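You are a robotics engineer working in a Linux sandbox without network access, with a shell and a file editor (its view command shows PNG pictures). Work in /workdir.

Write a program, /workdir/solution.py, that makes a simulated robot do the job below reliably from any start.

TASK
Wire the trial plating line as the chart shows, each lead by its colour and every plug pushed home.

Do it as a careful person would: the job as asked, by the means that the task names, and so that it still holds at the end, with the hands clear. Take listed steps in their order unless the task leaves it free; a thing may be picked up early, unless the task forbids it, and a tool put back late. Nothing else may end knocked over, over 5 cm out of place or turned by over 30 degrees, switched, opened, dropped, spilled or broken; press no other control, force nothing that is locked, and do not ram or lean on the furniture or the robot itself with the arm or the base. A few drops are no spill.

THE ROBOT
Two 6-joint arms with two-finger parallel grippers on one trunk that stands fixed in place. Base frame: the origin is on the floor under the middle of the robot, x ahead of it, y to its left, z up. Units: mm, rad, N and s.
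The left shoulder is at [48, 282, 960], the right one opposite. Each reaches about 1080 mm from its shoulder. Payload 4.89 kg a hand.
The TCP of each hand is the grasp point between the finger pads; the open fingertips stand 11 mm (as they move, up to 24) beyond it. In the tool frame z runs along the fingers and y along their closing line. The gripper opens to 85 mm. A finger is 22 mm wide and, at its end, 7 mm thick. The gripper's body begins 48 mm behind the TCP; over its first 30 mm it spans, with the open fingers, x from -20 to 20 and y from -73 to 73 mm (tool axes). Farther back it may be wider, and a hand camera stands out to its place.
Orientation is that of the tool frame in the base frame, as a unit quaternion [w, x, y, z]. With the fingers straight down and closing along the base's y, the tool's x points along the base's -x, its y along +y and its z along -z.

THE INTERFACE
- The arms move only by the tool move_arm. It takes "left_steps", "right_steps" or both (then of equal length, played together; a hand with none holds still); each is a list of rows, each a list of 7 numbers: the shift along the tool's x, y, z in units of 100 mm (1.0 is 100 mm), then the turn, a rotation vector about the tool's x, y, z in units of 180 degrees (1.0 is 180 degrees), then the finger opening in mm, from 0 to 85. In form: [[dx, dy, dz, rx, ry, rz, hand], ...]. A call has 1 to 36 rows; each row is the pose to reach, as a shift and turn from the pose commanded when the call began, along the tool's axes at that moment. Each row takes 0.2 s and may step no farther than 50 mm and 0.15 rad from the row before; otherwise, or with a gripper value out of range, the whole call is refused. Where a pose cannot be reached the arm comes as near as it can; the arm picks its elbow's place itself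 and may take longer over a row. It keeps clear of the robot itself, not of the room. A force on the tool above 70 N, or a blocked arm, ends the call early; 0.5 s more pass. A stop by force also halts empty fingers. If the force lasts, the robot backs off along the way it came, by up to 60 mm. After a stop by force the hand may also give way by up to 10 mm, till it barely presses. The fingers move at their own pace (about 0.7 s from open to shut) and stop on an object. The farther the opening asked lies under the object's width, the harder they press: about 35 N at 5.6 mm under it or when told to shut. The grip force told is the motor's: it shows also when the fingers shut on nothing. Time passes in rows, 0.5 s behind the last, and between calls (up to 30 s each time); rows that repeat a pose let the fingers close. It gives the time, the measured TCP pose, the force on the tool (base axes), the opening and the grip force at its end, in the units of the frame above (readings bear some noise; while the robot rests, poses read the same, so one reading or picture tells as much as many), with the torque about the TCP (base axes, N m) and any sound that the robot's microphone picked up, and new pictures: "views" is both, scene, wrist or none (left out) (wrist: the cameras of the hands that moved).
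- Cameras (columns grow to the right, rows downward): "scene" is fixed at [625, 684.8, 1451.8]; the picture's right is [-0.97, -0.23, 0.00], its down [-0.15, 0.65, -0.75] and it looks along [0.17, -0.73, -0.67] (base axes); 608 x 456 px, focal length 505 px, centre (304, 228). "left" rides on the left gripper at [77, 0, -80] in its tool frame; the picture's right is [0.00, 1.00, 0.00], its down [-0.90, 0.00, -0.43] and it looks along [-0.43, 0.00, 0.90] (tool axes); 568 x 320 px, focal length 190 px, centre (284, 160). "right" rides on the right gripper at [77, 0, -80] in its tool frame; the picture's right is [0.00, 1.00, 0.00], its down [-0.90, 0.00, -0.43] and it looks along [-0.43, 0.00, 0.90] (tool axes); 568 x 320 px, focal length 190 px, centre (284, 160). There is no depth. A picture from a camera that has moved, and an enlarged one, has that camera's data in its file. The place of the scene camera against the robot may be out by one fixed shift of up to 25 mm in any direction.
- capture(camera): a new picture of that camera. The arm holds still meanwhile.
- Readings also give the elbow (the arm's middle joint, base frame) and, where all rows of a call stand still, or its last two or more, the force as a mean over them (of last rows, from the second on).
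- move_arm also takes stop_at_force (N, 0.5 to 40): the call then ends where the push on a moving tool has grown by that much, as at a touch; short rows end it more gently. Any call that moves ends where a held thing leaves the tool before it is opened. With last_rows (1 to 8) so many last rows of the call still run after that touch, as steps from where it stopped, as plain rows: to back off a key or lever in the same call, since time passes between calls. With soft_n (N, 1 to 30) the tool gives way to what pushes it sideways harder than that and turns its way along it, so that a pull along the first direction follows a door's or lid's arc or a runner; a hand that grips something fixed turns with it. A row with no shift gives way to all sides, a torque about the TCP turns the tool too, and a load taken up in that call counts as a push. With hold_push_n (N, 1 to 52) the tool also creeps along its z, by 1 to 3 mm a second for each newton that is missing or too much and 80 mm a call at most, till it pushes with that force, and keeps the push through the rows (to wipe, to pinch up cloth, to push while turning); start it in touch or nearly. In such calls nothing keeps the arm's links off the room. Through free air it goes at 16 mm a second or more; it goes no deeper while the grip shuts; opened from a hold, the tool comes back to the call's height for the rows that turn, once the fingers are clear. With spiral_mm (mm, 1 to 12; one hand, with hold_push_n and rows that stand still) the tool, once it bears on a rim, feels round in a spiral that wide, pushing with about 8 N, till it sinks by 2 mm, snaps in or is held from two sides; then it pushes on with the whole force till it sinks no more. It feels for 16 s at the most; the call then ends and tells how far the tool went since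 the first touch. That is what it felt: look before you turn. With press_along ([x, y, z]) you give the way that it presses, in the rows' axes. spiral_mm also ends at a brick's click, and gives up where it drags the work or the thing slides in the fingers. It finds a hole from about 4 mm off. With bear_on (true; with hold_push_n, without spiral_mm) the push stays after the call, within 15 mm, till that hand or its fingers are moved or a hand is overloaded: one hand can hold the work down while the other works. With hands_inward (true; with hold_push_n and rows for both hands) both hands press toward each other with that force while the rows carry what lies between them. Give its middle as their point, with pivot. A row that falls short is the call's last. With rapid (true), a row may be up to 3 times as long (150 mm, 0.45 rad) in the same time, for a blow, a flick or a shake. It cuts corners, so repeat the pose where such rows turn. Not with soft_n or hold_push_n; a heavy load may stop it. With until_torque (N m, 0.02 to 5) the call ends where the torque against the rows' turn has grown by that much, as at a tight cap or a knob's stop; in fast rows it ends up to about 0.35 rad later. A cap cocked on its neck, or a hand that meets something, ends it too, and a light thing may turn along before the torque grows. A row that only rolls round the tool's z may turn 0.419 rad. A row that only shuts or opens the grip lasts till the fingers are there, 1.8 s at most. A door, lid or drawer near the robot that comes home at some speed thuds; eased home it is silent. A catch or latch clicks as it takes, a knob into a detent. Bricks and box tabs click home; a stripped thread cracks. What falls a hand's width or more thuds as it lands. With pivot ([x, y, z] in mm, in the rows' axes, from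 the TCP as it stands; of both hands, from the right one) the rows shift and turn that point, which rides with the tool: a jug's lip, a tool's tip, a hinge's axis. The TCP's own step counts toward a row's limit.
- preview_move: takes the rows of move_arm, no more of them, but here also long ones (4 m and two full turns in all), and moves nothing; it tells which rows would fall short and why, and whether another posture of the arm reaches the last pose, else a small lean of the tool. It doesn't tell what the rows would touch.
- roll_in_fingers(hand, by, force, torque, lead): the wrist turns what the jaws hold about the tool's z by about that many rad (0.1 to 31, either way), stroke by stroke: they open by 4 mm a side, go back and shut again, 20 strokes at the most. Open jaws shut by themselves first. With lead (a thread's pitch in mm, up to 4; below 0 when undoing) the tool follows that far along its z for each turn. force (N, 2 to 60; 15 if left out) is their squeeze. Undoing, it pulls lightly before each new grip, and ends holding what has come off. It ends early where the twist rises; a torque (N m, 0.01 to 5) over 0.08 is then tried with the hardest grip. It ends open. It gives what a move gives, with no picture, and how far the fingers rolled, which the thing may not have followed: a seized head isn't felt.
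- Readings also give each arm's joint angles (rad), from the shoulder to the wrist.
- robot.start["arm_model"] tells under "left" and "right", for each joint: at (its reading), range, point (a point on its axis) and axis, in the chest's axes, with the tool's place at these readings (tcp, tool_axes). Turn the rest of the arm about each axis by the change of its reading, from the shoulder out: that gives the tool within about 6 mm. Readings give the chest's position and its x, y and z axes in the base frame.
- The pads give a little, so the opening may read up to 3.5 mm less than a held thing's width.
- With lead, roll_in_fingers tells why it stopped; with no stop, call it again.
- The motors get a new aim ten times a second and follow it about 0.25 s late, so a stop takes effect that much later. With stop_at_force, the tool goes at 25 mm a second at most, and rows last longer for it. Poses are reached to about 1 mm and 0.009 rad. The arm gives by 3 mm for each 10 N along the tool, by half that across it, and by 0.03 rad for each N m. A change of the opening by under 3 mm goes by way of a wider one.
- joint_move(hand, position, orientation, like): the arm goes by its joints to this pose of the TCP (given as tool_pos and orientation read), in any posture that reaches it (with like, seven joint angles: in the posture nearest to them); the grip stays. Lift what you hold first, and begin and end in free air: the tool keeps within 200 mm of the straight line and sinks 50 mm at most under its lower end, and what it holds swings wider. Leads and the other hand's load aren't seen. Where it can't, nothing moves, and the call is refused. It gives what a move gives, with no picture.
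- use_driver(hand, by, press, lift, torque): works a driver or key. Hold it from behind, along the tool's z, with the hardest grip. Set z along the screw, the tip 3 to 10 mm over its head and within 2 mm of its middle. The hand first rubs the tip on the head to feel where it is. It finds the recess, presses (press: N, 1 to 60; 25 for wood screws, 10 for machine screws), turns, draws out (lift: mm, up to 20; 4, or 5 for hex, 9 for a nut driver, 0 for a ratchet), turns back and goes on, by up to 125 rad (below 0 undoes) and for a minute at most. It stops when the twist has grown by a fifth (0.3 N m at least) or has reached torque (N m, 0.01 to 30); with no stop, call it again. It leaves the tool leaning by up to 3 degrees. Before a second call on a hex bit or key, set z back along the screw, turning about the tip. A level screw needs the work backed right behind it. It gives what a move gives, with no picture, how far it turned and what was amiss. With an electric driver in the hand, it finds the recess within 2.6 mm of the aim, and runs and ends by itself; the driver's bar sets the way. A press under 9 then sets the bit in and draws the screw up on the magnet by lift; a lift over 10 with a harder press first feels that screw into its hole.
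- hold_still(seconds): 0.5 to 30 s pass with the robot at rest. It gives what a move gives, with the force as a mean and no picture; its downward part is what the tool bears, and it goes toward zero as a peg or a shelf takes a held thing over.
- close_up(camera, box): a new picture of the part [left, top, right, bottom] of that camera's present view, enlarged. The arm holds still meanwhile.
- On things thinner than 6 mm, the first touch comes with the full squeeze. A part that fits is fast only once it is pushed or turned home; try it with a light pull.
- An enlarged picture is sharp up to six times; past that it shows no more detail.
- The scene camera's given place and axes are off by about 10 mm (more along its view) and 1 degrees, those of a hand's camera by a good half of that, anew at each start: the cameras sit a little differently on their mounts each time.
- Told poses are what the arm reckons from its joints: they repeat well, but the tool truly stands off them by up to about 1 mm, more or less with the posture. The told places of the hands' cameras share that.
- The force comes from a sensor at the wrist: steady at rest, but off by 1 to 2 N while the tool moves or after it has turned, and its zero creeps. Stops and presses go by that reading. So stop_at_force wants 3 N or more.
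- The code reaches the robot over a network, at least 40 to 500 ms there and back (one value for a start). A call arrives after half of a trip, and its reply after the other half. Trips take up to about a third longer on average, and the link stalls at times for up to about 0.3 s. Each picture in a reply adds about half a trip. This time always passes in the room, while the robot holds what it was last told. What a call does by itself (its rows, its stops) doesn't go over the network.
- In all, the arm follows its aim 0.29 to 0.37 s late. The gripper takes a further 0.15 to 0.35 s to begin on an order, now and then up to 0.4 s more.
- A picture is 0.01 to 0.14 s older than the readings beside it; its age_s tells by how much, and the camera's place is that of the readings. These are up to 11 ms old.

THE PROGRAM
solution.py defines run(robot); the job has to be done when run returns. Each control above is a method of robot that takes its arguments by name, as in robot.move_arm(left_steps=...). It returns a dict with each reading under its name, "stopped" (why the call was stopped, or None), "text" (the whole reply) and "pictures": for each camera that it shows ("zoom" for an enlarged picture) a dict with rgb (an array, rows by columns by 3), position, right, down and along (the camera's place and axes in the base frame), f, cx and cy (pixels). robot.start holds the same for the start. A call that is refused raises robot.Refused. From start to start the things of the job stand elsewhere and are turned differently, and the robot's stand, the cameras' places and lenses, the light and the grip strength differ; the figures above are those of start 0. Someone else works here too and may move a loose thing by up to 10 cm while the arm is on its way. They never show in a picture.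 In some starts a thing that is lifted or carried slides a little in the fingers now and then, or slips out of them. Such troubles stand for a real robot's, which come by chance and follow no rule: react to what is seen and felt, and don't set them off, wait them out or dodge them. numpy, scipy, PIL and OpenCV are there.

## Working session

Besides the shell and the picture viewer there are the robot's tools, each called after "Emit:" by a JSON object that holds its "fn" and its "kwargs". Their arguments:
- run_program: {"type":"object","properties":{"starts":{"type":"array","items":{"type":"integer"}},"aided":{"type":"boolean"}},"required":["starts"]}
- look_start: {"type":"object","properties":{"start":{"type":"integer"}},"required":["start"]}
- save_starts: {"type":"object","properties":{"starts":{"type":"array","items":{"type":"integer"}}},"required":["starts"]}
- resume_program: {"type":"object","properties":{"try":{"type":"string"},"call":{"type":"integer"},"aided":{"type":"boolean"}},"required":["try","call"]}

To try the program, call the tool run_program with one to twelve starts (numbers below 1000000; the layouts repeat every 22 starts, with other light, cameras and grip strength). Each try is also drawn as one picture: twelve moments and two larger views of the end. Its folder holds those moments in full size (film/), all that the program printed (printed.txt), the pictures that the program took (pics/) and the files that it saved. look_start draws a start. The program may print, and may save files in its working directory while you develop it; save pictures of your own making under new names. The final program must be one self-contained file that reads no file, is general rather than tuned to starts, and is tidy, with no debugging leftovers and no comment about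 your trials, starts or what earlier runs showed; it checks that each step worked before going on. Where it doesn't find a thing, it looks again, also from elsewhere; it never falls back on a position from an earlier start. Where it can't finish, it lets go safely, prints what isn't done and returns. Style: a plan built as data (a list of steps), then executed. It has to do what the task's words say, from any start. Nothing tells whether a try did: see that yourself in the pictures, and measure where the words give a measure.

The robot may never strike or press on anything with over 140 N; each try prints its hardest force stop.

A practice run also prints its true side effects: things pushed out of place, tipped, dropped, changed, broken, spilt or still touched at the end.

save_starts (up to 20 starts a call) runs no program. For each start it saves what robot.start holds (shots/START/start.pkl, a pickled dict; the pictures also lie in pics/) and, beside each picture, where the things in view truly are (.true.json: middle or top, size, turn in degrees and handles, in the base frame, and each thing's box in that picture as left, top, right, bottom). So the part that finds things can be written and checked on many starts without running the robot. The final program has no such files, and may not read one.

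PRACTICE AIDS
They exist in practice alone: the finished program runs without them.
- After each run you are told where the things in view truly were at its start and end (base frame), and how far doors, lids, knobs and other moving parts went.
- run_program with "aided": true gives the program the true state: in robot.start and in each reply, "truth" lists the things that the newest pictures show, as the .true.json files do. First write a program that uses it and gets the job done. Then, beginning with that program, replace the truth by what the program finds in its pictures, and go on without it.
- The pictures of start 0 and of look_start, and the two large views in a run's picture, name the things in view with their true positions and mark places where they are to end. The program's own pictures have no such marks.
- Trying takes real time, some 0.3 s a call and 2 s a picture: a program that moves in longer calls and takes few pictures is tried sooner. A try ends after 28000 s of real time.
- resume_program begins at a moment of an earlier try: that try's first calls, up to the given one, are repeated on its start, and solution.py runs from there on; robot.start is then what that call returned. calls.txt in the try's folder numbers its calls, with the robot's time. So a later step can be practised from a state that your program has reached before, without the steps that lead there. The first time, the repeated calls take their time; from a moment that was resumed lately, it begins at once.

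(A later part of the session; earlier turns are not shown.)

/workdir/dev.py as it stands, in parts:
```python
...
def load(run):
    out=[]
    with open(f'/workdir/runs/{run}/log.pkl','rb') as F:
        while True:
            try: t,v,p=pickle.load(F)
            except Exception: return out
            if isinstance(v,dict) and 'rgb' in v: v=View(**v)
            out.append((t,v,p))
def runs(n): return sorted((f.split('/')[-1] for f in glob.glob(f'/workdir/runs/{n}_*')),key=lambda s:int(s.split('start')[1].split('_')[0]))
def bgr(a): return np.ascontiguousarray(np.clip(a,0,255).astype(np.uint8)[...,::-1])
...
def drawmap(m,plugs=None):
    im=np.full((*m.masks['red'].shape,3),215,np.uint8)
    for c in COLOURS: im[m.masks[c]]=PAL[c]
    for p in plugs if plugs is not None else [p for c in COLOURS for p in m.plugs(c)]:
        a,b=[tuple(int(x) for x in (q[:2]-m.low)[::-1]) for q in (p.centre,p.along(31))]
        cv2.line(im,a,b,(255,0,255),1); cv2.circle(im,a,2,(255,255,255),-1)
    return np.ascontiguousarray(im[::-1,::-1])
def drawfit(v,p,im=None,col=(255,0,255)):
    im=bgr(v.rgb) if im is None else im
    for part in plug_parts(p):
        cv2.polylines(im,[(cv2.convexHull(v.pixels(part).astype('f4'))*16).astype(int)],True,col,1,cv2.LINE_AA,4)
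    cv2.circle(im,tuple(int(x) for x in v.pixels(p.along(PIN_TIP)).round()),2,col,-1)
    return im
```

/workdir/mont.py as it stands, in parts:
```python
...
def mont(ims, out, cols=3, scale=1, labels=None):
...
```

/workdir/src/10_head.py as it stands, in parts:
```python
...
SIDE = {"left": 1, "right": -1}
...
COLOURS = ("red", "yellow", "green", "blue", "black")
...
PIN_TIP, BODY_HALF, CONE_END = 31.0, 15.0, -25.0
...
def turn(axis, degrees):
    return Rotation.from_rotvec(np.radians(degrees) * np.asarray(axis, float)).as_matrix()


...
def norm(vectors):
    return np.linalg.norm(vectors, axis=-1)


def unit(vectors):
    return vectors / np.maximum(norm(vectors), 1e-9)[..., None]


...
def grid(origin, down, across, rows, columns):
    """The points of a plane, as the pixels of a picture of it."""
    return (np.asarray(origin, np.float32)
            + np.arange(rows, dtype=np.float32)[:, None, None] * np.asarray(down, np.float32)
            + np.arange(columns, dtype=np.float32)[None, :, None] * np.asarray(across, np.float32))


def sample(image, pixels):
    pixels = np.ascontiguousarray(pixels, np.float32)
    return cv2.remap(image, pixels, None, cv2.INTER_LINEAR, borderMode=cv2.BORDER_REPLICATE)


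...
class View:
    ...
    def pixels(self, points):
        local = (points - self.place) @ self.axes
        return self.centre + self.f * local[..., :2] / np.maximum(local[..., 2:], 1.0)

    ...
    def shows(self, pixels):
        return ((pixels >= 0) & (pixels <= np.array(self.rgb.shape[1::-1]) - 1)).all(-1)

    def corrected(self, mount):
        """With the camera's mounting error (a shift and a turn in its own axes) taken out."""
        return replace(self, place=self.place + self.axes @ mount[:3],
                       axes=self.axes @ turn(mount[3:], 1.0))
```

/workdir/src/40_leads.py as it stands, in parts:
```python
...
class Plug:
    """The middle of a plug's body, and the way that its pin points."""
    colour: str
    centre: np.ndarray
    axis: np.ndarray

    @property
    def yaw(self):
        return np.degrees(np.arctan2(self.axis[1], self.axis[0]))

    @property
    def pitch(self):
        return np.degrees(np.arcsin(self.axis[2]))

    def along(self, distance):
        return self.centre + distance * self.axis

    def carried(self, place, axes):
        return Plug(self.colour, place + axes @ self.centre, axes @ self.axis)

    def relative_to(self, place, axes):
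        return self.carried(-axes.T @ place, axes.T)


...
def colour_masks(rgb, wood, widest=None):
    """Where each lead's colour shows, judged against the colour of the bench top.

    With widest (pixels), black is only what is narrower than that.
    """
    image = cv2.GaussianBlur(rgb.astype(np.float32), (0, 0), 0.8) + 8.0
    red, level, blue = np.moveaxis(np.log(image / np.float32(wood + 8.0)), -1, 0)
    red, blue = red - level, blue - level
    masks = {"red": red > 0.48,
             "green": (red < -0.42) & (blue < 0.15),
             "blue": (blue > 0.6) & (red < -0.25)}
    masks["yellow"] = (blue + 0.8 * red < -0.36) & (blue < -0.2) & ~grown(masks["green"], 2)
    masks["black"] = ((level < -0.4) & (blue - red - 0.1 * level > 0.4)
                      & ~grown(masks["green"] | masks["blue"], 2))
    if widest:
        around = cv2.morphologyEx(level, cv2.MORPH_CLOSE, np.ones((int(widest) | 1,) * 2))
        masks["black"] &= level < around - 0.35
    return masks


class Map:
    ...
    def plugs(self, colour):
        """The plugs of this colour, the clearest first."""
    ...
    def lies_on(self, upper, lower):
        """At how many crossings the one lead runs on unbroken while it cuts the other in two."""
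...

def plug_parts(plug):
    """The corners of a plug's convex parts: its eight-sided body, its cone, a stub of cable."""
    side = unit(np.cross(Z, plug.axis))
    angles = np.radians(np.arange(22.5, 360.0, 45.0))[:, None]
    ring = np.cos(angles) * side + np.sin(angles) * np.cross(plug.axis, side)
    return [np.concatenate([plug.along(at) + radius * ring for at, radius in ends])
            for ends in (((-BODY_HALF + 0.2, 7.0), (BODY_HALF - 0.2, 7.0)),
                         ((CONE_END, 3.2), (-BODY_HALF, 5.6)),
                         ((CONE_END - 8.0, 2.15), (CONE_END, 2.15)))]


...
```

```bash
cd /workdir && cat dev.py mont.py kin.py t10.py solution.py
```

```text
import glob, pickle, sys, time
exec(''.join(open(f).read() for f in sorted(glob.glob('/workdir/src/*.py'))))
from mont import mont
np.set_printoptions(suppress=True,precision=2,linewidth=200)
def load(run):
    out=[]
    with open(f'/workdir/runs/{run}/log.pkl','rb') as F:
        while True:
            try: t,v,p=pickle.load(F)
            except Exception: return out
            if isinstance(v,dict) and 'rgb' in v: v=View(**v)
            out.append((t,v,p))
def runs(n): return sorted((f.split('/')[-1] for f in glob.glob(f'/workdir/runs/{n}_*')),key=lambda s:int(s.split('start')[1].split('_')[0]))
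def bgr(a): return np.ascontiguousarray(np.clip(a,0,255).astype(np.uint8)[...,::-1])
PAL={'red':(0,0,255),'yellow':(0,220,255),'green':(0,170,0),'blue':(255,80,0),'black':(0,0,0)}
def drawmap(m,plugs=None):
    im=np.full((*m.masks['red'].shape,3),215,np.uint8)
    for c in COLOURS: im[m.masks[c]]=PAL[c]
    for p in plugs if plugs is not None else [p for c in COLOURS for p in m.plugs(c)]:
        a,b=[tuple(int(x) for x in (q[:2]-m.low)[::-1]) for q in (p.centre,p.along(31))]
        cv2.line(im,a,b,(255,0,255),1); cv2.circle(im,a,2,(255,255,255),-1)
    return np.ascontiguousarray(im[::-1,::-1])
def drawfit(v,p,im=None,col=(255,0,255)):
    im=bgr(v.rgb) if im is None else im
    for part in plug_parts(p):
        cv2.polylines(im,[(cv2.convexHull(v.pixels(part).astype('f4'))*16).astype(int)],True,col,1,cv2.LINE_AA,4)
    cv2.circle(im,tuple(int(x) for x in v.pixels(p.along(PIN_TIP)).round()),2,col,-1)
    return im
import sys, cv2, numpy as np
def mont(ims, out, cols=3, scale=1, labels=None):
    H=max(i.shape[0] for i in ims); W=max(i.shape[1] for i in ims)
    rows=(len(ims)+cols-1)//cols
    m=np.zeros((rows*H,cols*W,3),np.uint8)
    for k,i in enumerate(ims):
        r,c=divmod(k,cols); m[r*H:r*H+i.shape[0],c*W:c*W+i.shape[1]]=i
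        if labels: 
            cv2.putText(m,str(labels[k]),(c*W+4,r*H+16),0,0.5,(0,0,0),3); cv2.putText(m,str(labels[k]),(c*W+4,r*H+16),0,0.5,(255,255,255),1)
    if scale!=1: m=cv2.resize(m,None,fx=scale,fy=scale,interpolation=cv2.INTER_AREA if scale<1 else cv2.INTER_CUBIC)
    cv2.imwrite(out,m)
if __name__=='__main__':
    mont([cv2.imread(f) for f in sys.argv[3:]],sys.argv[1],int(sys.argv[2]),labels=[f.split('/')[-1] for f in sys.argv[3:]])
import pickle, numpy as np
from base import *
def margin(h,p,R):
    sg=1 if h=='left' else -1
    w=p-242*R[:,2]-np.array([60,420*sg,960.])
    r=np.hypot(w[0],w[1]); 
    a=np.arctan2(w[1],w[0])+sg*np.arcsin(134/r)
    n=np.array([-np.sin(a),np.cos(a),0]); e=np.array([np.cos(a),np.sin(a),0])
    k=np.cross(R[:,2],n); k/=np.linalg.norm(k)
    q=w-100*k
    return 817-np.hypot(q@e,q[2])
if __name__=='__main__':
    s=pickle.load(open('shots/0/start.pkl','rb'))
    print(margin('left',np.array(s['left_tool_pos']),quat_R(s['left_orientation'])), 817-np.hypot(np.hypot(413.6-60,383.2-420),409))
    for tilt in (0,20,30):
      for yaw in (-90,-40,0,40,90):
        print(tilt,yaw,[ (x,min([y for y in range(-600,600,10) if margin('left',np.array([x,y,765.]),toolR(yaw,tilt))>15] or [999])) for x in (650,700,750,800,850,900,950)])
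from dev import *
C=pickle.load(open('cal007.pkl','rb')); ims=[]; fims=[]
O=np.array([905,0,740.])
for r in runs('007'):
    L=load(r); t0=time.time()
    fix=lambda v: replace(v,place=v.place-C[r][v.hand][1]-O).corrected(C[r][v.hand][0])
    V=[fix(v) for t,v,p in L if t=='survey']
    wood={h:np.median(np.concatenate([sample(v.rgb,v.pixels(grid([-250,v.place[1]-100,0],5*X,5*Y,40,40))).reshape(-1,3) for v in V if v.hand==h]),0) for h in SIDE}
    m=Map(V,wood,np.array([-400,-680]),np.array([0,560])); t1=time.time()
    P=[p for c in COLOURS for p in m.plugs(c)]; t2=time.time()
    print(r,len(P),[(a,b,int(n)) for a,b in itertools.permutations(COLOURS,2) if (n:=m.lies_on(a,b))],np.diff([t0,t1,t2,time.time()]))
    ims.append(drawmap(m,P))
    for k,(t,v,p) in enumerate(L):
        if t.startswith('top'):
            c=t.split()[1]; vs=[fix(v),fix(L[k+1][1])]
            T=min((x for x in L[k+2][1] if x['name']==c+' plug'),key=lambda x:abs(x['centre'][1]-v.place[1]))
            tc=np.array(T['centre'])-O-3*heading(T['yaw']+90)
            t0=time.time(); lm=Map(vs[:1],wood,tc-70,tc+70); g=lm.plugs(c)[0]
            f,n=fit_plug(g,vs,wood,np.array([4,4,4,10,8.]))
            print('   ',v.hand,c,g.centre-tc,f.centre-tc,round(f.yaw-T['yaw']-90,1),round(f.pitch-T['tilt']+90,1),n,round(time.time()-t0,2))
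            if c=='black': fims+=[drawfit(x,f)[:,140:430] for x in vs]
mont(ims,'v/a.png',2,.7); mont(fims,'v/b.png',6)
"""Wire the trial plating line as its chart shows.

The hand cameras are calibrated, the row of sockets is found and the chart is read. From these
a plan of steps is built, one for each plug, and executed. A plug is found, picked up, measured
in the fingers, lined up with its socket and pushed till it snaps home.

Lengths are in mm, angles in degrees. Once the sockets are found, places are in the bench frame:
x points into the instruments' fronts (0 on them), y to the left, z up from the bench top.
"""
import itertools
from dataclasses import dataclass, field, replace

import cv2
import numpy as np
from scipy.optimize import least_squares
from scipy.spatial.transform import Rotation

cv2.setNumThreads(1)

SIDE = {"left": 1, "right": -1}
OTHER = {"left": "right", "right": "left"}
COLOURS = ("red", "yellow", "green", "blue", "black")
X, Y, Z = np.eye(3)

# A plug along its axis, from the middle of its body, and the lead that joins two plugs.
PIN_TIP, BODY_HALF, CONE_END = 31.0, 15.0, -25.0
BODY_RADIUS, CABLE_RADIUS = 6.5, 2.0
LEAD_LENGTH = 470.0
# The sockets.
SOCKET_COUNT, SOCKET_HEIGHT, RING_RADIUS, HOLE_RADIUS = 10, 45.0, 10.0, 2.7
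# The hand. It leans back by TILT, so that its body stays clear of the instruments.
CAMERA_IN_TOOL = np.array([77.0, 0.0, -80.0])
CAMERA_AXIS = np.array([-0.43, 0.0, 0.903])
TILT = 20.0
WIDE, SHUT = 85.0, 0.0


class Trouble(Exception):
    """A step did not work."""


# ------------------------------------------------------------------------------------ geometry

def turn(axis, degrees):
    return Rotation.from_rotvec(np.radians(degrees) * np.asarray(axis, float)).as_matrix()


def heading(yaw):
    return np.array([np.cos(np.radians(yaw)), np.sin(np.radians(yaw)), 0.0])


def wrap(degrees):
    return (degrees + 180.0) % 360.0 - 180.0


def norm(vectors):
    return np.linalg.norm(vectors, axis=-1)


def unit(vectors):
    return vectors / np.maximum(norm(vectors), 1e-9)[..., None]


def tool_axes(yaw, tilt):
    """Fingers down and swung toward the heading by tilt, the camera behind them."""
    return turn(Z, yaw) @ turn(Y, 180.0 - tilt)


def camera_at(place, axes):
    """The tool pose that has its camera at this place."""
    return np.asarray(place, float) - axes @ CAMERA_IN_TOOL, axes


def looking_at(target, distance, yaw, tilt, spin=0.0):
    """The tool pose whose camera looks at the target from this far."""
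    axes = tool_axes(yaw, tilt) @ turn(CAMERA_AXIS, spin)
    return camera_at(target - distance * (axes @ CAMERA_AXIS), axes)


def grid(origin, down, across, rows, columns):
    """The points of a plane, as the pixels of a picture of it."""
    return (np.asarray(origin, np.float32)
            + np.arange(rows, dtype=np.float32)[:, None, None] * np.asarray(down, np.float32)
            + np.arange(columns, dtype=np.float32)[None, :, None] * np.asarray(across, np.float32))


def sample(image, pixels):
    pixels = np.ascontiguousarray(pixels, np.float32)
    return cv2.remap(image, pixels, None, cv2.INTER_LINEAR, borderMode=cv2.BORDER_REPLICATE)


@dataclass
class View:
    """A picture with its camera; the columns of axes are its right, down and along."""
    hand: str
    rgb: np.ndarray
    place: np.ndarray
    axes: np.ndarray
    f: float
    centre: np.ndarray

    def pixels(self, points):
        local = (points - self.place) @ self.axes
        return self.centre + self.f * local[..., :2] / np.maximum(local[..., 2:], 1.0)

    def rays(self, pixels):
        flat = (pixels - self.centre) / self.f
        return unit(np.concatenate([flat, np.ones_like(flat[..., :1])], -1) @ self.axes.T)

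    def shows(self, pixels):
        return ((pixels >= 0) & (pixels <= np.array(self.rgb.shape[1::-1]) - 1)).all(-1)

    def corrected(self, mount):
        """With the camera's mounting error (a shift and a turn in its own axes) taken out."""
        return replace(self, place=self.place + self.axes @ mount[:3],
                       axes=self.axes @ turn(mount[3:], 1.0))


# ----------------------------------------------------------------------------------- the robot

class Rig:
    """Moves the arms and takes pictures, in the bench frame."""

    def __init__(self, robot):
        self.robot = robot
        self.state = robot.start
        self.origin, self.axes = np.zeros(3), np.eye(3)
        self.mount = {hand: np.zeros(6) for hand in SIDE}
        self.opening = {hand: WIDE for hand in SIDE}
        self.lens = {hand: robot.start["pictures"][hand] for hand in SIDE}

    def pose(self, hand):
        w, x, y, z = self.state[hand + "_orientation"]
        return (self.axes.T @ (self.state[hand + "_tool_pos"] - self.origin),
                self.axes.T @ Rotation.from_quat([x, y, z, w]).as_matrix())

    def gap(self, hand):
        return self.state[hand + "_finger_gap"]

    def force(self, hand):
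        return self.axes.T @ self.state[hand + "_ft_force"]

    def heard(self, sound):
        return sound in str(self.state.get("heard", ""))

    def play(self, rows, **options):
        self.state = self.robot.move_arm(
            **{hand + "_steps": np.array(steps, float).tolist() for hand, steps in rows.items()},
            **options)
        return self.state["stopped"]

    def move(self, ways, step=45.0, **options):
        """Takes each hand through its list of poses. Gives why it was stopped, or None."""
        paths = {}
        for hand, way in ways.items():
            paths[hand] = path = []
            for (start, start_axes), (end, end_axes) in zip([self.pose(hand), *way], way):
                swing = np.degrees(Rotation.from_matrix(end_axes @ start_axes.T).as_rotvec())
                count = int(np.ceil(max(norm(end - start) / step, norm(swing) / 7.5, 1)))
                path += [(start + share * (end - start), turn(swing, share) @ start_axes)
                         for share in np.arange(1, count + 1) / count]
        length = max(map(len, paths.values()))
        for part in np.array_split(np.arange(length), -(-length // 36)):
            rows = {}
            for hand, path in paths.items():
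                here, axes = self.pose(hand)
                rows[hand] = [[*(axes.T @ (place - here) / 100.0),
                               *(Rotation.from_matrix(axes.T @ aim).as_rotvec() / np.pi),
                               self.opening[hand]]
                              for place, aim in (path[min(k, len(path) - 1)] for k in part)]
            if self.play(rows, **options):
                break
        return self.state["stopped"]

    def go(self, ways, step=45.0):
        """A move that nothing should stop."""
        stopped = self.move(ways, step)
        if stopped:
            raise Trouble(stopped)

    def grip(self, hand, opening):
        self.opening[hand] = opening
        self.play({hand: [[0, 0, 0, 0, 0, 0, opening]]})

    def picture(self, hand, box=None):
        """A picture from a hand's camera, or the enlarged part of it within the box."""
        if box is None:
            shot = self.robot.capture(camera=hand)["pictures"][hand]
        else:
            shot = self.robot.close_up(camera=hand, box=[int(v) for v in box])["pictures"]["zoom"]
        axes = Rotation.from_matrix(np.c_[shot["right"], shot["down"], shot["along"]]).as_matrix()
        view = View(hand, np.asarray(shot["rgb"], np.uint8),
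                    self.axes.T @ (shot["position"] - self.origin), self.axes.T @ axes,
                    shot["f"], np.array([shot["cx"], shot["cy"]]) - 0.5)
        return view.corrected(self.mount[hand])

    def picture_of(self, hand, points):
        """An enlarged picture that just holds these points."""
        place, axes = self.pose(hand)
        lens = self.lens[hand]
        camera = View(hand, lens["rgb"], place + axes @ CAMERA_IN_TOOL,
                      axes @ np.c_[Y, np.cross(CAMERA_AXIS, Y), CAMERA_AXIS],
                      lens["f"], np.array([lens["cx"], lens["cy"]])).corrected(self.mount[hand])
        whole = np.array(camera.rgb.shape[1::-1])
        pixels = np.clip(camera.pixels(np.asarray(points, float)), 0, whole)
        size = whole * np.clip((np.ptp(pixels, axis=0) / whole).max(), 1 / 6, 1)
        corner = np.clip((pixels.min(0) + pixels.max(0) - size) / 2, 0, whole - size)
        return self.picture(hand, np.round([*corner, *(corner + size)]))


import pickle
def box(c,r): return np.array(c)+np.array(list(itertools.product((-1,1),repeat=3)))*r
def run(robot):
    rig=Rig(robot); F=open('log.pkl','wb')
    def keep(tag,v): pickle.dump((tag,vars(v),rig.pose(v.hand)),F); F.flush()
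    T=[t for t in robot.start['truth'] if 'plug' in t['name']]
    pickle.dump(('truth',T,None),F)
    for k,(y,d,yaw,tilt,spin) in enumerate(((220,450,0,10,0),(150,340,-35,15,0),(330,340,25,15,0),(220,340,0,15,40),(220,340,0,15,-40),(200,320,0,-5,0),(200,240,0,38,0),(60,280,-35,38,0))):
        rig.go({h:[looking_at(np.array([900,s*y,785]),d,s*yaw,tilt,s*spin)] for h,s in SIDE.items()})
        for h in SIDE:
            keep(f'cal {k}',rig.picture(h)); keep(f'cal {k}',rig.picture(h,[142,60,426,220]))
    rig.go({'left':[camera_at([620,400,1150],tool_axes(0,0))],'right':[camera_at([640,-40,1150],tool_axes(0,66))]})
    keep('chart',rig.picture('right')); keep('chart',rig.picture('right',[120,10,448,195]))
    for ys in ((390,-180),(105,-465)):
        rig.go({h:[camera_at([730,y,1190],tool_axes(0,-8))] for h,y in zip(SIDE,ys)})
        for h,y in zip(SIDE,ys):
            print(rig.pose(h)[0]-camera_at([730,y,1190],tool_axes(0,-8))[0])
            for x in (630,850): keep('survey',rig.picture_of(h,box([x,y,745],[120,150,0])))
    T=[t for t in robot.capture(camera='scene')['truth'] if 'plug' in t['name']]
    pickle.dump(('truth',T,None),F)
    T.sort(key=lambda t:t['centre'][1])
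    for h,ts in (('left',T[::-1][1:6:2]),('right',T[1:4:2])):
        for t in ts:
            c=np.array(t['centre']); yaw=t['yaw']+90
            rig.opening[h]=WIDE
            rig.go({h:[camera_at([c[0]-90,c[1],1010],tool_axes(0,10))]})
            keep('top '+t['name'],rig.picture_of(h,box(c,[60,60,0])))
            rig.opening[h]=26
            rig.go({h:[(c+turn(Z,yaw)@[-12,0,21+45],tool_axes(yaw,20))]})
            keep('hover '+t['name'],rig.picture_of(h,box(c,[35,35,0])))
            pickle.dump(('truth',[t for t in robot.capture(camera=h)['truth'] if 'plug' in t['name']],None),F)
            rig.go({h:[(c+[-30,0,160],tool_axes(yaw,20))]})
        rig.go({h:[(np.array([550,400*SIDE[h],1050]),tool_axes(0,20))]})
```

```bash
cd /workdir && export OPENBLAS_NUM_THREADS=1 && cat > t11.py <<'E'
from dev import *
C=pickle.load(open('cal007.pkl','rb')); ims=[]; raw=[]
O=np.array([905,0,740.])
for r in runs('007'):
    L=load(r); t0=time.time()
    fix=lambda v: replace(v,place=v.place-C[r][v.hand][1]-O).corrected(C[r][v.hand][0])
    V=[fix(v) for t,v,p in L if t=='survey']
    wood={h:np.median(np.concatenate([sample(v.rgb,v.pixels(grid([-250,v.place[1]-100,0],5*X,5*Y,40,40))).reshape(-1,3) for v in V if v.hand==h]),0) for h in SIDE}
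    m=Map(V,wood,np.array([-400,-680]),np.array([0,560])); t1=time.time()
    P=[p for c in COLOURS for p in m.plugs(c)]; t2=time.time()
    print(r,wood,len(P),[(a,b,int(n)) for a,b in itertools.permutations(COLOURS,2) if (n:=m.lies_on(a,b))],np.diff([t0,t1,t2,time.time()]))
    ims.append(drawmap(m,P))
    if not raw: raw=[bgr(v.rgb)[::-1,::-1] for v in V]
mont(ims,'v/a.png',2,.6); mont(raw,'v/b.png',2,.9)
E
python3 t11.py
```

```text
007_start1 {'left': array([249., 206., 157.]), 'right': array([187., 164., 128.])} 8 [] [0.55 0.14 0.03]
007_start2 {'left': array([171., 139.,  97.]), 'right': array([177., 147., 105.])} 8 [] [0.58 0.14 0.04]
007_start7 {'left': array([171., 139.,  99.]), 'right': array([196., 168., 130.])} 9 [('red', 'yellow', 1), ('red', 'blue', 1), ('blue', 'red', 1)] [0.53 0.14 0.06]
007_start12 {'left': array([211., 169., 118.]), 'right': array([157., 130.,  93.])} 8 [('red', 'yellow', 1)] [0.47 0.14 0.06]
007_start14 {'left': array([223., 180., 135.]), 'right': array([219., 174., 130.])} 6 [('red', 'blue', 1)] [0.53 0.13 0.04]
007_start19 {'left': array([218., 178., 138.]), 'right': array([191., 153., 119.])} 8 [('green', 'yellow', 1)] [0.66 0.21 0.06]
```

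View /workdir/v/a.png

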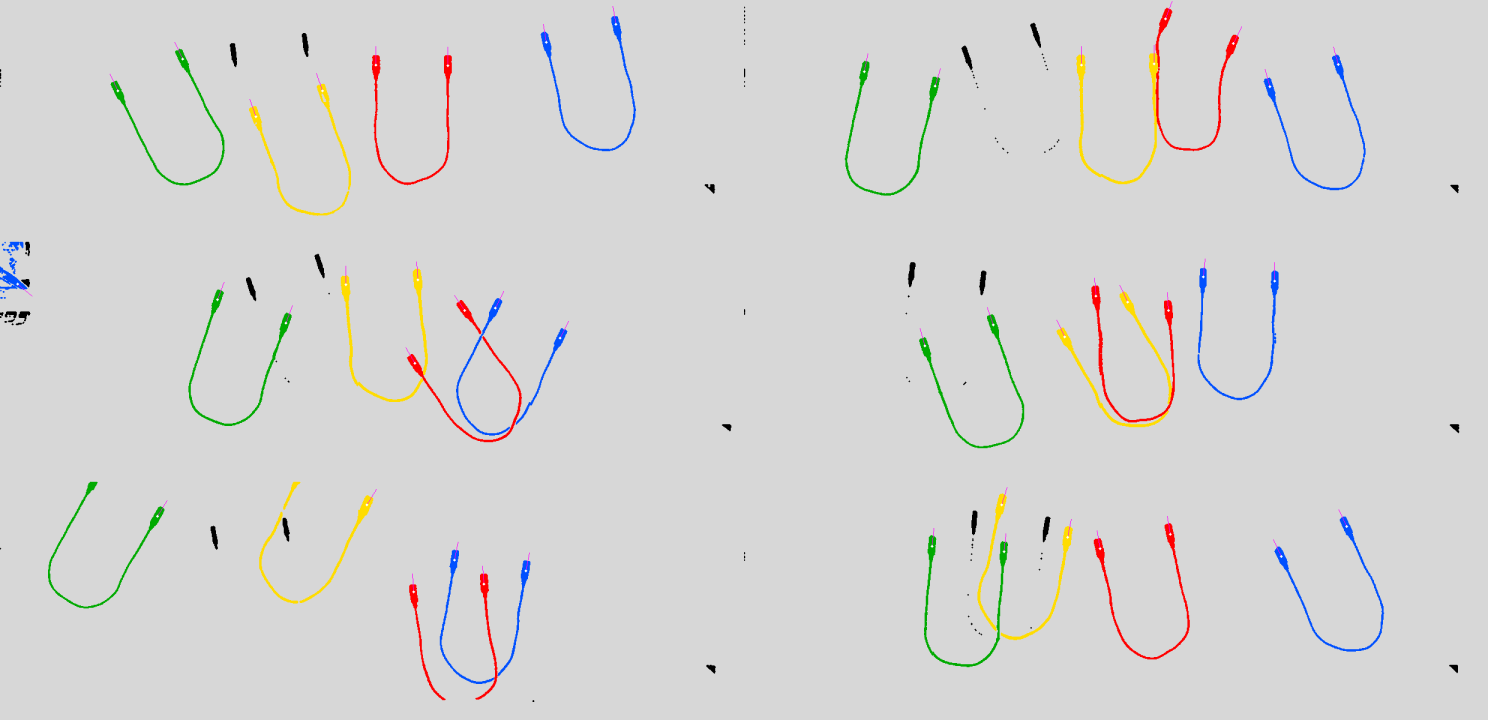

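View /workdir/v/b.png

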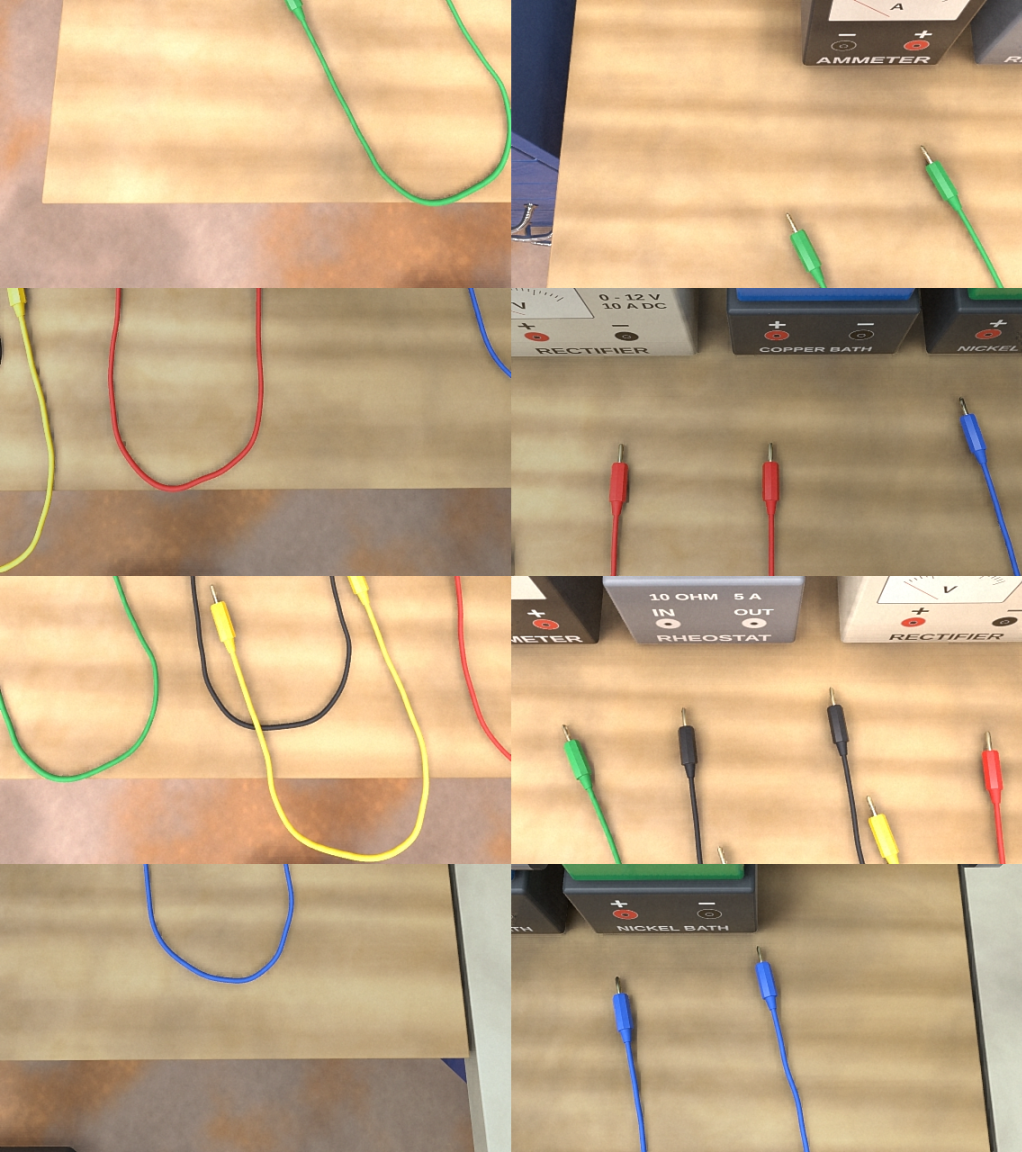

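```bash
cd /workdir && export OPENBLAS_NUM_THREADS=1 && cat > t12.py <<'E'
from dev import *
ims=[]
for r in runs('007'):
    L=load(r)
    for k,(t,v,p) in enumerate(L):
        if t.startswith('top black'):
            ims+=[bgr(v.rgb)[::-1,::-1][:,140:430],bgr(L[k+1][1].rgb)[::-1,::-1][:,140:430]]; break
L=load('007_start14'); V=[v for t,v,p in L if t=='survey']
mont(ims,'v/a.png',4,.9); mont([bgr(V[k].rgb)[::-1,::-1] for k in (1,5)],'v/b.png',2,.9)
print([(t['name'],t['centre'],t['yaw']) for t in L[0][1]])
E
python3 t12.py
```

```text
[('red plug', [719.0, -128.0, 746.0], -82.0), ('red plug', [737.0, -246.0, 746.0], -86.0), ('yellow plug', [916.0, 59.0, 746.0], -115.0), ('yellow plug', [865.0, -51.0, 746.0], -114.0), ('blue plug', [776.0, -198.0, 746.0], -98.0), ('blue plug', [758.0, -316.0, 746.0], -99.0), ('green plug', [905.0, 401.0, 746.0], -119.0), ('green plug', [846.0, 296.0, 746.0], -119.0), ('black plug', [816.0, 202.0, 746.0], -81.0), ('black plug', [830.0, 84.0, 747.0], -80.0)]
```

View /workdir/v/a.png

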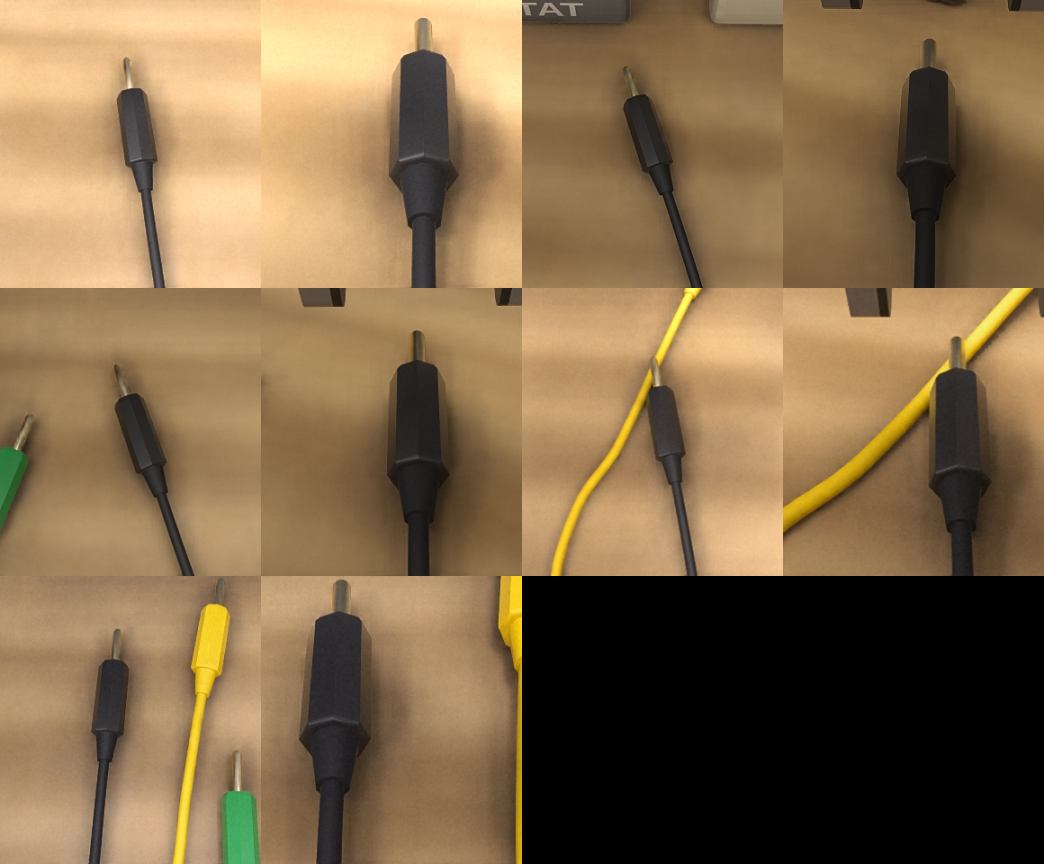

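View /workdir/v/b.png

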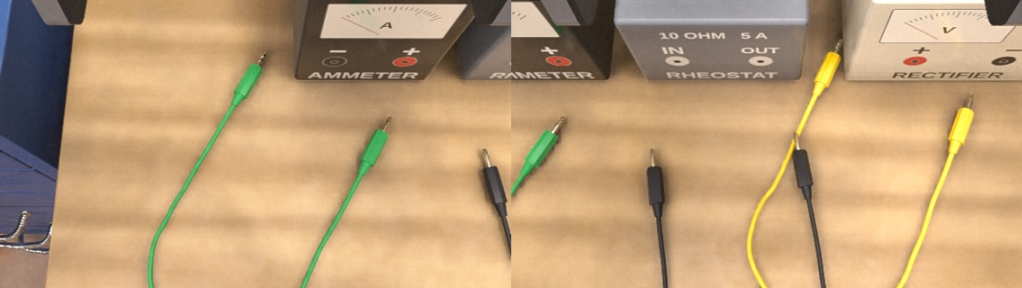

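```bash
cd /workdir && export OPENBLAS_NUM_THREADS=1 && ls runs/005_start0/pics runs/006_start0/pics | tr '\n' ' ' | cut -c1-900; cat > t12.py <<'E'
from dev import *
C=pickle.load(open('cal007.pkl','rb')); ims=[]
O=np.array([905,0,740.])
def blk(v,wood,dist):
    image = cv2.GaussianBlur(v.rgb.astype(np.float32), (0, 0), 0.8) + 8.0
    red, level, blue = np.moveaxis(np.log(image / np.float32(wood + 8.0)), -1, 0)
    red, blue = red - level, blue - level
    around = cv2.morphologyEx(level, cv2.MORPH_CLOSE, np.ones((int(20*v.f/dist) | 1,) * 2))
    a=(level<-0.4)&(blue-red-0.25*level>0.2)
    b=level<around-0.6
    im=bgr(v.rgb); im[a]=(255,0,0); im[b]=(0,0,255); im[a&b]=(255,0,255)
    return im[::-1,::-1]
for r in runs('007'):
    L=load(r)
    fix=lambda v: replace(v,place=v.place-C[r][v.hand][1]-O).corrected(C[r][v.hand][0])
    V=[fix(v) for t,v,p in L if t=='survey']
    wood={h:np.median(np.concatenate([sample(v.rgb,v.pixels(grid([-250,v.place[1]-100,0],5*X,5*Y,40,40))).reshape(-1,3) for v in V if v.hand==h]),0) for h in SIDE}
    for k,(t,v,p) in enumerate(L):
        if t.startswith('top black'):
            ims+=[blk(V[4],wood['left'],450)[:,140:430],blk(v,wood['left'],280)[:,140:430],blk(L[k+1][1],wood['left'],160)[:,140:430]]; break
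mont(ims,'v/a.png',6,.7)
E
python3 t12.py
```

```text
runs/005_start0/pics: 000_left.json 000_left.png 000_right.json 000_right.png 000_scene.json 000_scene.png 002_right.json 002_right.png 007_zoom.json 007_zoom.png 008_right.json 008_right.png 008_scene.json 008_scene.png 009_zoom.json 009_zoom.png 011_right.json 011_right.png 011_scene.json 011_scene.png 012_zoom.json 012_zoom.png 015_zoom.json 015_zoom.png 017_zoom.json 017_zoom.png 020_zoom.json 020_zoom.png 023_zoom.json 023_zoom.png 025_right.json 025_right.png 025_scene.json 025_scene.png 029_left.json 029_left.png 034_zoom.json 034_zoom.png 035_left.json 035_left.png 035_scene.json 035_scene.png 036_zoom.json 036_zoom.png 037_scene.json 037_scene.png 038_scene.json 038_scene.png 039_scene.json 039_scene.png 040_scene.json 040_scene.png 041_scene.json 041_scene.png  runs/006_start0/pics: 000_left.json 000_left.png 000_right.json 000_right.png 000_scene.json 000_scene.png 002_right.j
```

View /workdir/v/a.png

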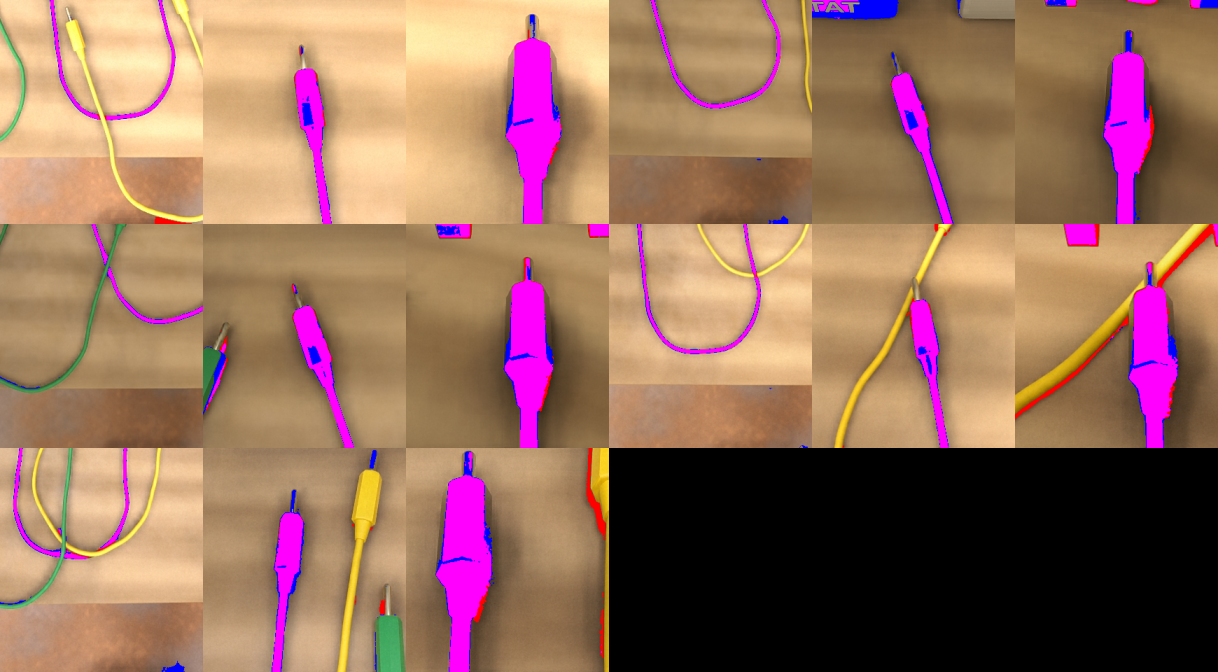

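```bash
cd /workdir && python3 - <<'E'
import cv2,glob
from mont import mont
fs=['runs/005_start0/pics/%s.png'%n for n in '007_zoom 008_right 009_zoom 012_zoom 015_zoom 036_zoom'.split()]
mont([cv2.imread(f)[::-1,::-1] for f in fs],'v/a.png',3,.7)
E
cat runs/005_start0/pics/009_zoom.json
```

```text
{"position": [692.1, -30.1, 855.4], "right": [0.1744, 0.9847, 0.0016], "down": [0.6934, -0.1239, 0.7099], "along": [0.6993, -0.1227, -0.7043], "f": 1122.6, "cx": 284.0, "cy": -88.5, "age_s": 0.028}
```

View /workdir/v/a.png

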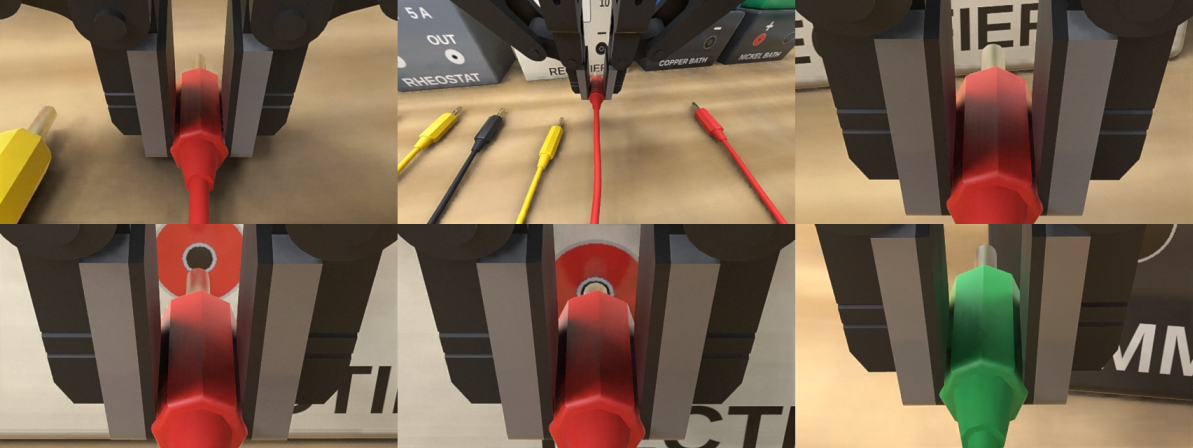

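```bash
cd /workdir && export OPENBLAS_NUM_THREADS=1 && python3 - <<'E'
s=open('src/40_leads.py').read()
s=s[:s.index('def plug_parts')]
s=s.replace('(blue - red - 0.1 * level > 0.4)','(blue - red - 0.25 * level > 0.28)')
s+='''def plug_outline(view, plug):
    """Points on a plug's outline, in the plug's own axes, and the picture's outward way at each."""
    angles = np.radians(np.arange(0.0, 360.0, 22.5))[:, None]
    ring = np.cos(angles) * Y + np.sin(angles) * Z
    points, normals, hulls = [], [], []
    for ends in PLUG_PARTS:
        corners = np.concatenate([at * X + radius * ring for at, radius in ends])
        pixels = view.pixels(plug.centre + corners @ plug.axes.T)
        order = cv2.convexHull(pixels.astype(np.float32), returnPoints=False)[:, 0]
        outward = unit((pixels[np.roll(order, -1)] - pixels[order]) @ [[0, -1], [1, 0]])
        hulls.append((outward, (pixels[order] * outward).sum(1)))
        for a, b, normal in zip(corners[order], corners[np.roll(order, -1)], outward):
            count = int(np.ceil(norm(b - a) / 1.5))
            points += [a + (k + 0.5) / count * (b - a) for k in range(count)]
            normals += [normal] * count
    points, normals = np.array(points), np.array(normals)
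    pixels = view.pixels(plug.centre + points @ plug.axes.T)
    free = np.all([(pixels @ outward.T - limit).max(1) > -0.3 for outward, limit in hulls], axis=0)
    return points[free], normals[free]


def edge_image(rgb, blur):
    """How sharply the picture changes across each direction, as a tensor (xx, 2 xy, yy)."""
    image = np.log(cv2.GaussianBlur(rgb.astype(np.float32), (0, 0), 1.0) + 15.0)
    dx, dy = (cv2.Sobel(image, -1, *order, scale=0.125) for order in ((1, 0), (0, 1)))
    tensor = np.dstack([(dx * dx).sum(-1), 2.0 * (dx * dy).sum(-1), (dy * dy).sum(-1)])
    return cv2.GaussianBlur(tensor / (tensor[..., :1] + tensor[..., 2:] + 0.1 ** 2), (0, 0), blur)


def fit_plug(guess, views, wood, spread):
    """Fits a plug's outline to the pictures. Gives the plug and the share of outline that fits.

    spread is how far it may well be from the guess: along, aside, up (mm), in pitch and in yaw.
    The search draws poses by chance, round by round nearer to the best ones.
    """
    layers = []
    for view in views:
        scale = view.f / norm(guess.centre - view.place)
        mask = colour_masks(view.rgb, wood[view.hand])[guess.colour].astype(np.float32)
        layers.append((view, scale, cv2.GaussianBlur(mask, (0, 0), 0.7 * scale),
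                       edge_image(view.rgb, 0.25 * scale)))

    def poses(changes):
        turns = Rotation.from_rotvec(np.radians(changes[:, 3:] @ [Y, Z])).as_matrix()
        return guess.centre + changes[:, :3] @ guess.axes.T, guess.axes @ turns

    def agreement(plug, changes):
        centres, axes = poses(changes)
        shares = []
        for view, scale, mask, edges in layers:
            points, normals = plug_outline(view, plug)
            pixels = view.pixels(centres[:, None] + points @ axes.transpose(0, 2, 1))
            inside, outside = (sample(mask, pixels + d * scale * normals) for d in (-1.3, 1.3))
            sharp = (sample(edges, pixels) * normals[:, [0, 0, 1]] * normals[:, [0, 1, 1]]).sum(-1)
            coloured = (inside - outside) * (points[:, 0] < BODY_HALF + 0.1)
            shares.append(((0.7 * sharp + 0.5 * coloured) * view.shows(pixels)).mean(1))
        return np.mean(shares, axis=0)

    chance = np.random.default_rng(0)
    plug, best = guess, np.zeros((1, 5))
    changes = chance.normal(size=(2500, 5)) * spread
    for _ in range(12):
        changes = np.r_[best, changes]
        scores = agreement(plug, changes) - 0.004 * ((changes / spread) ** 2).sum(1)
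        best = changes[np.argsort(-scores)[:30]]
        (centre,), (axes,) = poses(best[:1])
        plug = Plug(guess.colour, centre, axes[:, 0])
        a, b, c = best[chance.integers(len(best), size=(3, 300))]
        changes = a + 0.6 * (b - c) + 0.02 * chance.normal(size=a.shape) * spread
    return plug, agreement(plug, best[:1])[0]

'''
s=s.replace('''    def along(self, distance):''','''    @property
    def axes(self):
        return turn(Z, self.yaw) @ turn(Y, -self.pitch)

    def along(self, distance):''')
open('src/40_leads.py','w').write(s)
s=open('src/10_head.py').read()
s=s.replace('''LEAD_LENGTH = 470.0
''','''PLUG_PARTS = (((BODY_HALF, 2.0), (PIN_TIP, 2.0)), ((-BODY_HALF, 6.7), (BODY_HALF, 6.7)),
              ((CONE_END, 3.2), (-BODY_HALF, 5.6)), ((CONE_END - 6.0, 2.1), (CONE_END, 2.1)))
LEAD_LENGTH = 470.0
''')
open('src/10_head.py','w').write(s)
s=open('dev.py').read()
s=s[:s.index('def drawfit')]+'''def drawfit(v,p,im=None,col=(255,0,255)):
    im=bgr(v.rgb) if im is None else im
    pts,n=plug_outline(v,p)
    for q in v.pixels(p.centre+pts@p.axes.T): cv2.circle(im,tuple(int(x) for x in (q*16).round()),14,col,-1,cv2.LINE_AA,4)
    return im
'''
open('dev.py','w').write(s)
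s=open('t10.py').read()
s=s.replace("np.array([4,4,4,10,8.]))","np.array([2.5,2,3,5,5.]))\n            f1,n1=fit_plug(g,vs[1:],wood,np.array([4,1,3,12,2.]))")
s=s.replace("n,round(time.time()-t0,2))","round(n,2),'|',f1.centre-f.centre,round(f1.pitch,1),round(n1,2),round(time.time()-t0,2))")
s=s.replace("if c=='black': fims+=[drawfit(x,f)[:,140:430] for x in vs]","fims+=[drawfit(x,f)[::-1,::-1][:,190:380] for x in vs[1:]]").replace("mont(fims,'v/b.png',6)","mont(fims[:21],'v/b.png',7)")
open('t10.py','w').write(s)
E
python3 t10.py
```

```text
007_start1 10 [('yellow', 'black', 1)] [1.05 0.27 0.08]
    left black [-0.03  0.42  0.  ] [ 1.43  0.64 -0.35] -0.1 -5.1 0.54 | [ 6.17  1.14 -6.23] 1.4 0.54 0.43
    left yellow [ 0.85 -1.07  0.  ] [ 1.54  0.2  -0.38] 0.2 -5.1 0.74 | [ 2.89  0.9  -2.95] -0.4 0.74 0.39
    left red [-1.  0.  0.] [ 1.26  0.47 -1.08] -0.0 -5.0 0.64 | [ 1.64  0.07 -1.44] -4.9 0.62 0.4
    right blue [2.92 1.67 0.  ] [ 1.    0.41 -2.02] -0.4 -3.5 0.69 | [ 2.14  0.44 -1.56] -4.0 0.71 0.38
    right red [-1.  0.  0.] [ 0.11 -0.09 -0.72] -0.1 -6.5 0.63 | [ 2.52  0.02 -2.02] -6.4 0.63 0.39
007_start2 10 [] [0.62 0.15 0.04]
    left green [ 0.93 -1.62  0.  ] [ 0.49 -0.71 -0.71] -0.2 -3.6 0.61 | [ 3.54 -0.84 -2.93] -3.5 0.6 0.38
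    left black [-2.16 -0.02  0.  ] [-0.38  0.37 -0.82] -0.3 -3.5 0.58 | [ 4.63  1.72 -4.67] 0.9 0.58 0.38
    left yellow [-1.   -0.95  0.  ] [ 0.46 -0.34 -0.62] 0.0 -3.8 0.76 | [ 1.68  0.07 -1.07] -5.1 0.77 0.39
    right blue [-2.15 -1.07  0.  ] [ 0.28 -0.31 -1.56] -0.1 -4.3 0.67 | [ 1.76  0.59 -1.45] -4.0 0.68 0.49
    right red [-0.2  -0.08  0.  ] [ 0.61 -0.08 -1.54] -0.2 -4.7 0.68 | [ 0.78 -0.28 -0.51] -5.5 0.69 0.4
007_start7 11 [('red', 'yellow', 1), ('red', 'blue', 1), ('blue', 'red', 1)] [0.6  0.16 0.08]
    left black [-0.16 -0.02  0.  ] [ 0.55  0.52 -1.13] -0.9 -3.4 0.56 | [ 5.43  2.03 -5.72] 1.7 0.54 0.47
    left black [-1.16  0.98  0.  ] [ 1.02  0.78 -1.38] -0.5 -3.2 0.56 | [ 4.43  1.59 -4.16] -1.8 0.53 0.5
    left red [-1.46 -0.41  0.  ] [ 0.39  0.73 -0.82] -0.3 -5.7 0.67 | [ 2.36  1.38 -2.49] -4.0 0.69 0.38
    right blue [ 0.67 -0.36 -1.  ] [ 0.29  0.13 -1.55] 0.5 -5.0 0.7 | [ 1.61 -0.98 -2.18] -7.0 0.7 0.37
    right yellow [-2.01  0.26  0.  ] [-0.06 -0.28 -0.93] 0.4 -6.4 0.73 | [ 1.82  0.18 -1.78] -5.2 0.72 0.38
007_start12 10 [('red', 'yellow', 1), ('green', 'black', 1)] [0.59 0.15 0.05]
    left green [-1.16 -1.02 -1.  ] [ 0.69 -0.13 -1.68] -0.4 -4.1 0.6 | [ 4.78  1.47 -4.34] -0.9 0.63 0.38
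    left green [-1.16 -1.02  0.  ] [-0.07 -0.54 -0.47] -0.1 -4.1 0.61 | [ 3.47  1.09 -2.91] -4.5 0.63 0.38
    left red [-0.02 -0.69  0.  ] [ 0.98  0.31 -0.72] 0.2 -6.3 0.64 | [ 2.28  0.15 -2.04] -5.0 0.61 0.38
    right blue [-1.   0.9  0. ] [ 0.61  0.77 -0.13] 0.1 -3.6 0.65 | [ 2.36  0.08 -1.65] -4.5 0.66 0.39
    right yellow [ 0.62 -0.55  0.  ] [0.39 0.13 0.83] -0.1 -5.8 0.75 | [ 2.2   1.36 -2.41] -4.9 0.77 0.37
007_start14 8 [('red', 'blue', 1)] [0.57 0.14 0.06]
    left green [0.62 0.55 0.  ] [ 1.1  -0.02  1.03] 0.1 -4.4 0.58 | [ 4.59 -3.07 -5.73] 0.4 0.6 0.38
    left black [ 0.95 -0.48 -1.  ] [ 1.44 -0.2  -1.77] -0.1 -4.3 0.58 | [ 4.28  0.62 -3.38] -2.5 0.56 0.39
    left yellow [ 0.74 -1.22  0.  ] [ 0.39 -0.05  2.05] 0.2 -6.3 0.74 | [ 2.32 -1.3  -2.89] -5.3 0.75 0.38
    right red [-2.01 -0.79  0.  ] [-0.81 -0.67 -0.97] -0.1 -5.3 0.65 | [ 5.24  0.99 -5.46] 1.2 0.7 0.39
    right red [-1.03 -1.58  0.  ] [-0.15 -0.58 -0.54] 0.1 -7.7 0.66 | [ 2.3   0.52 -2.2 ] -6.2 0.66 0.38
007_start19 10 [('green', 'yellow', 1), ('green', 'black', 1)] [0.78 0.3  0.09]
    left black [ 1.99 -0.26  0.  ] [ 0.78  0.23 -1.32] -0.3 -3.2 0.58 | [ 5.51 -0.09 -4.92] 1.5 0.55 0.56
    left green [-1.01 -0.21  0.  ] [ 0.83  0.39 -1.14] 0.9 -3.6 0.6 | [ 5.91 -0.22 -5.21] 1.9 0.64 0.42
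    left yellow [-0.04 -0.47  0.  ] [0.58 0.33 0.04] 0.8 -6.2 0.72 | [ 2.61 -0.26 -2.31] -4.3 0.72 0.39
    right blue [-2.28  0.27  0.  ] [-0.05  1.19 -1.81] -0.5 -3.8 0.7 | [ 1.41  0.74 -1.14] -4.8 0.72 0.39
    right red [-3.07 -0.38  0.  ] [-1.47  0.24 -0.95] 0.4 -6.2 0.63 | [ 2.33  0.67 -2.07] -6.1 0.63 0.39
```

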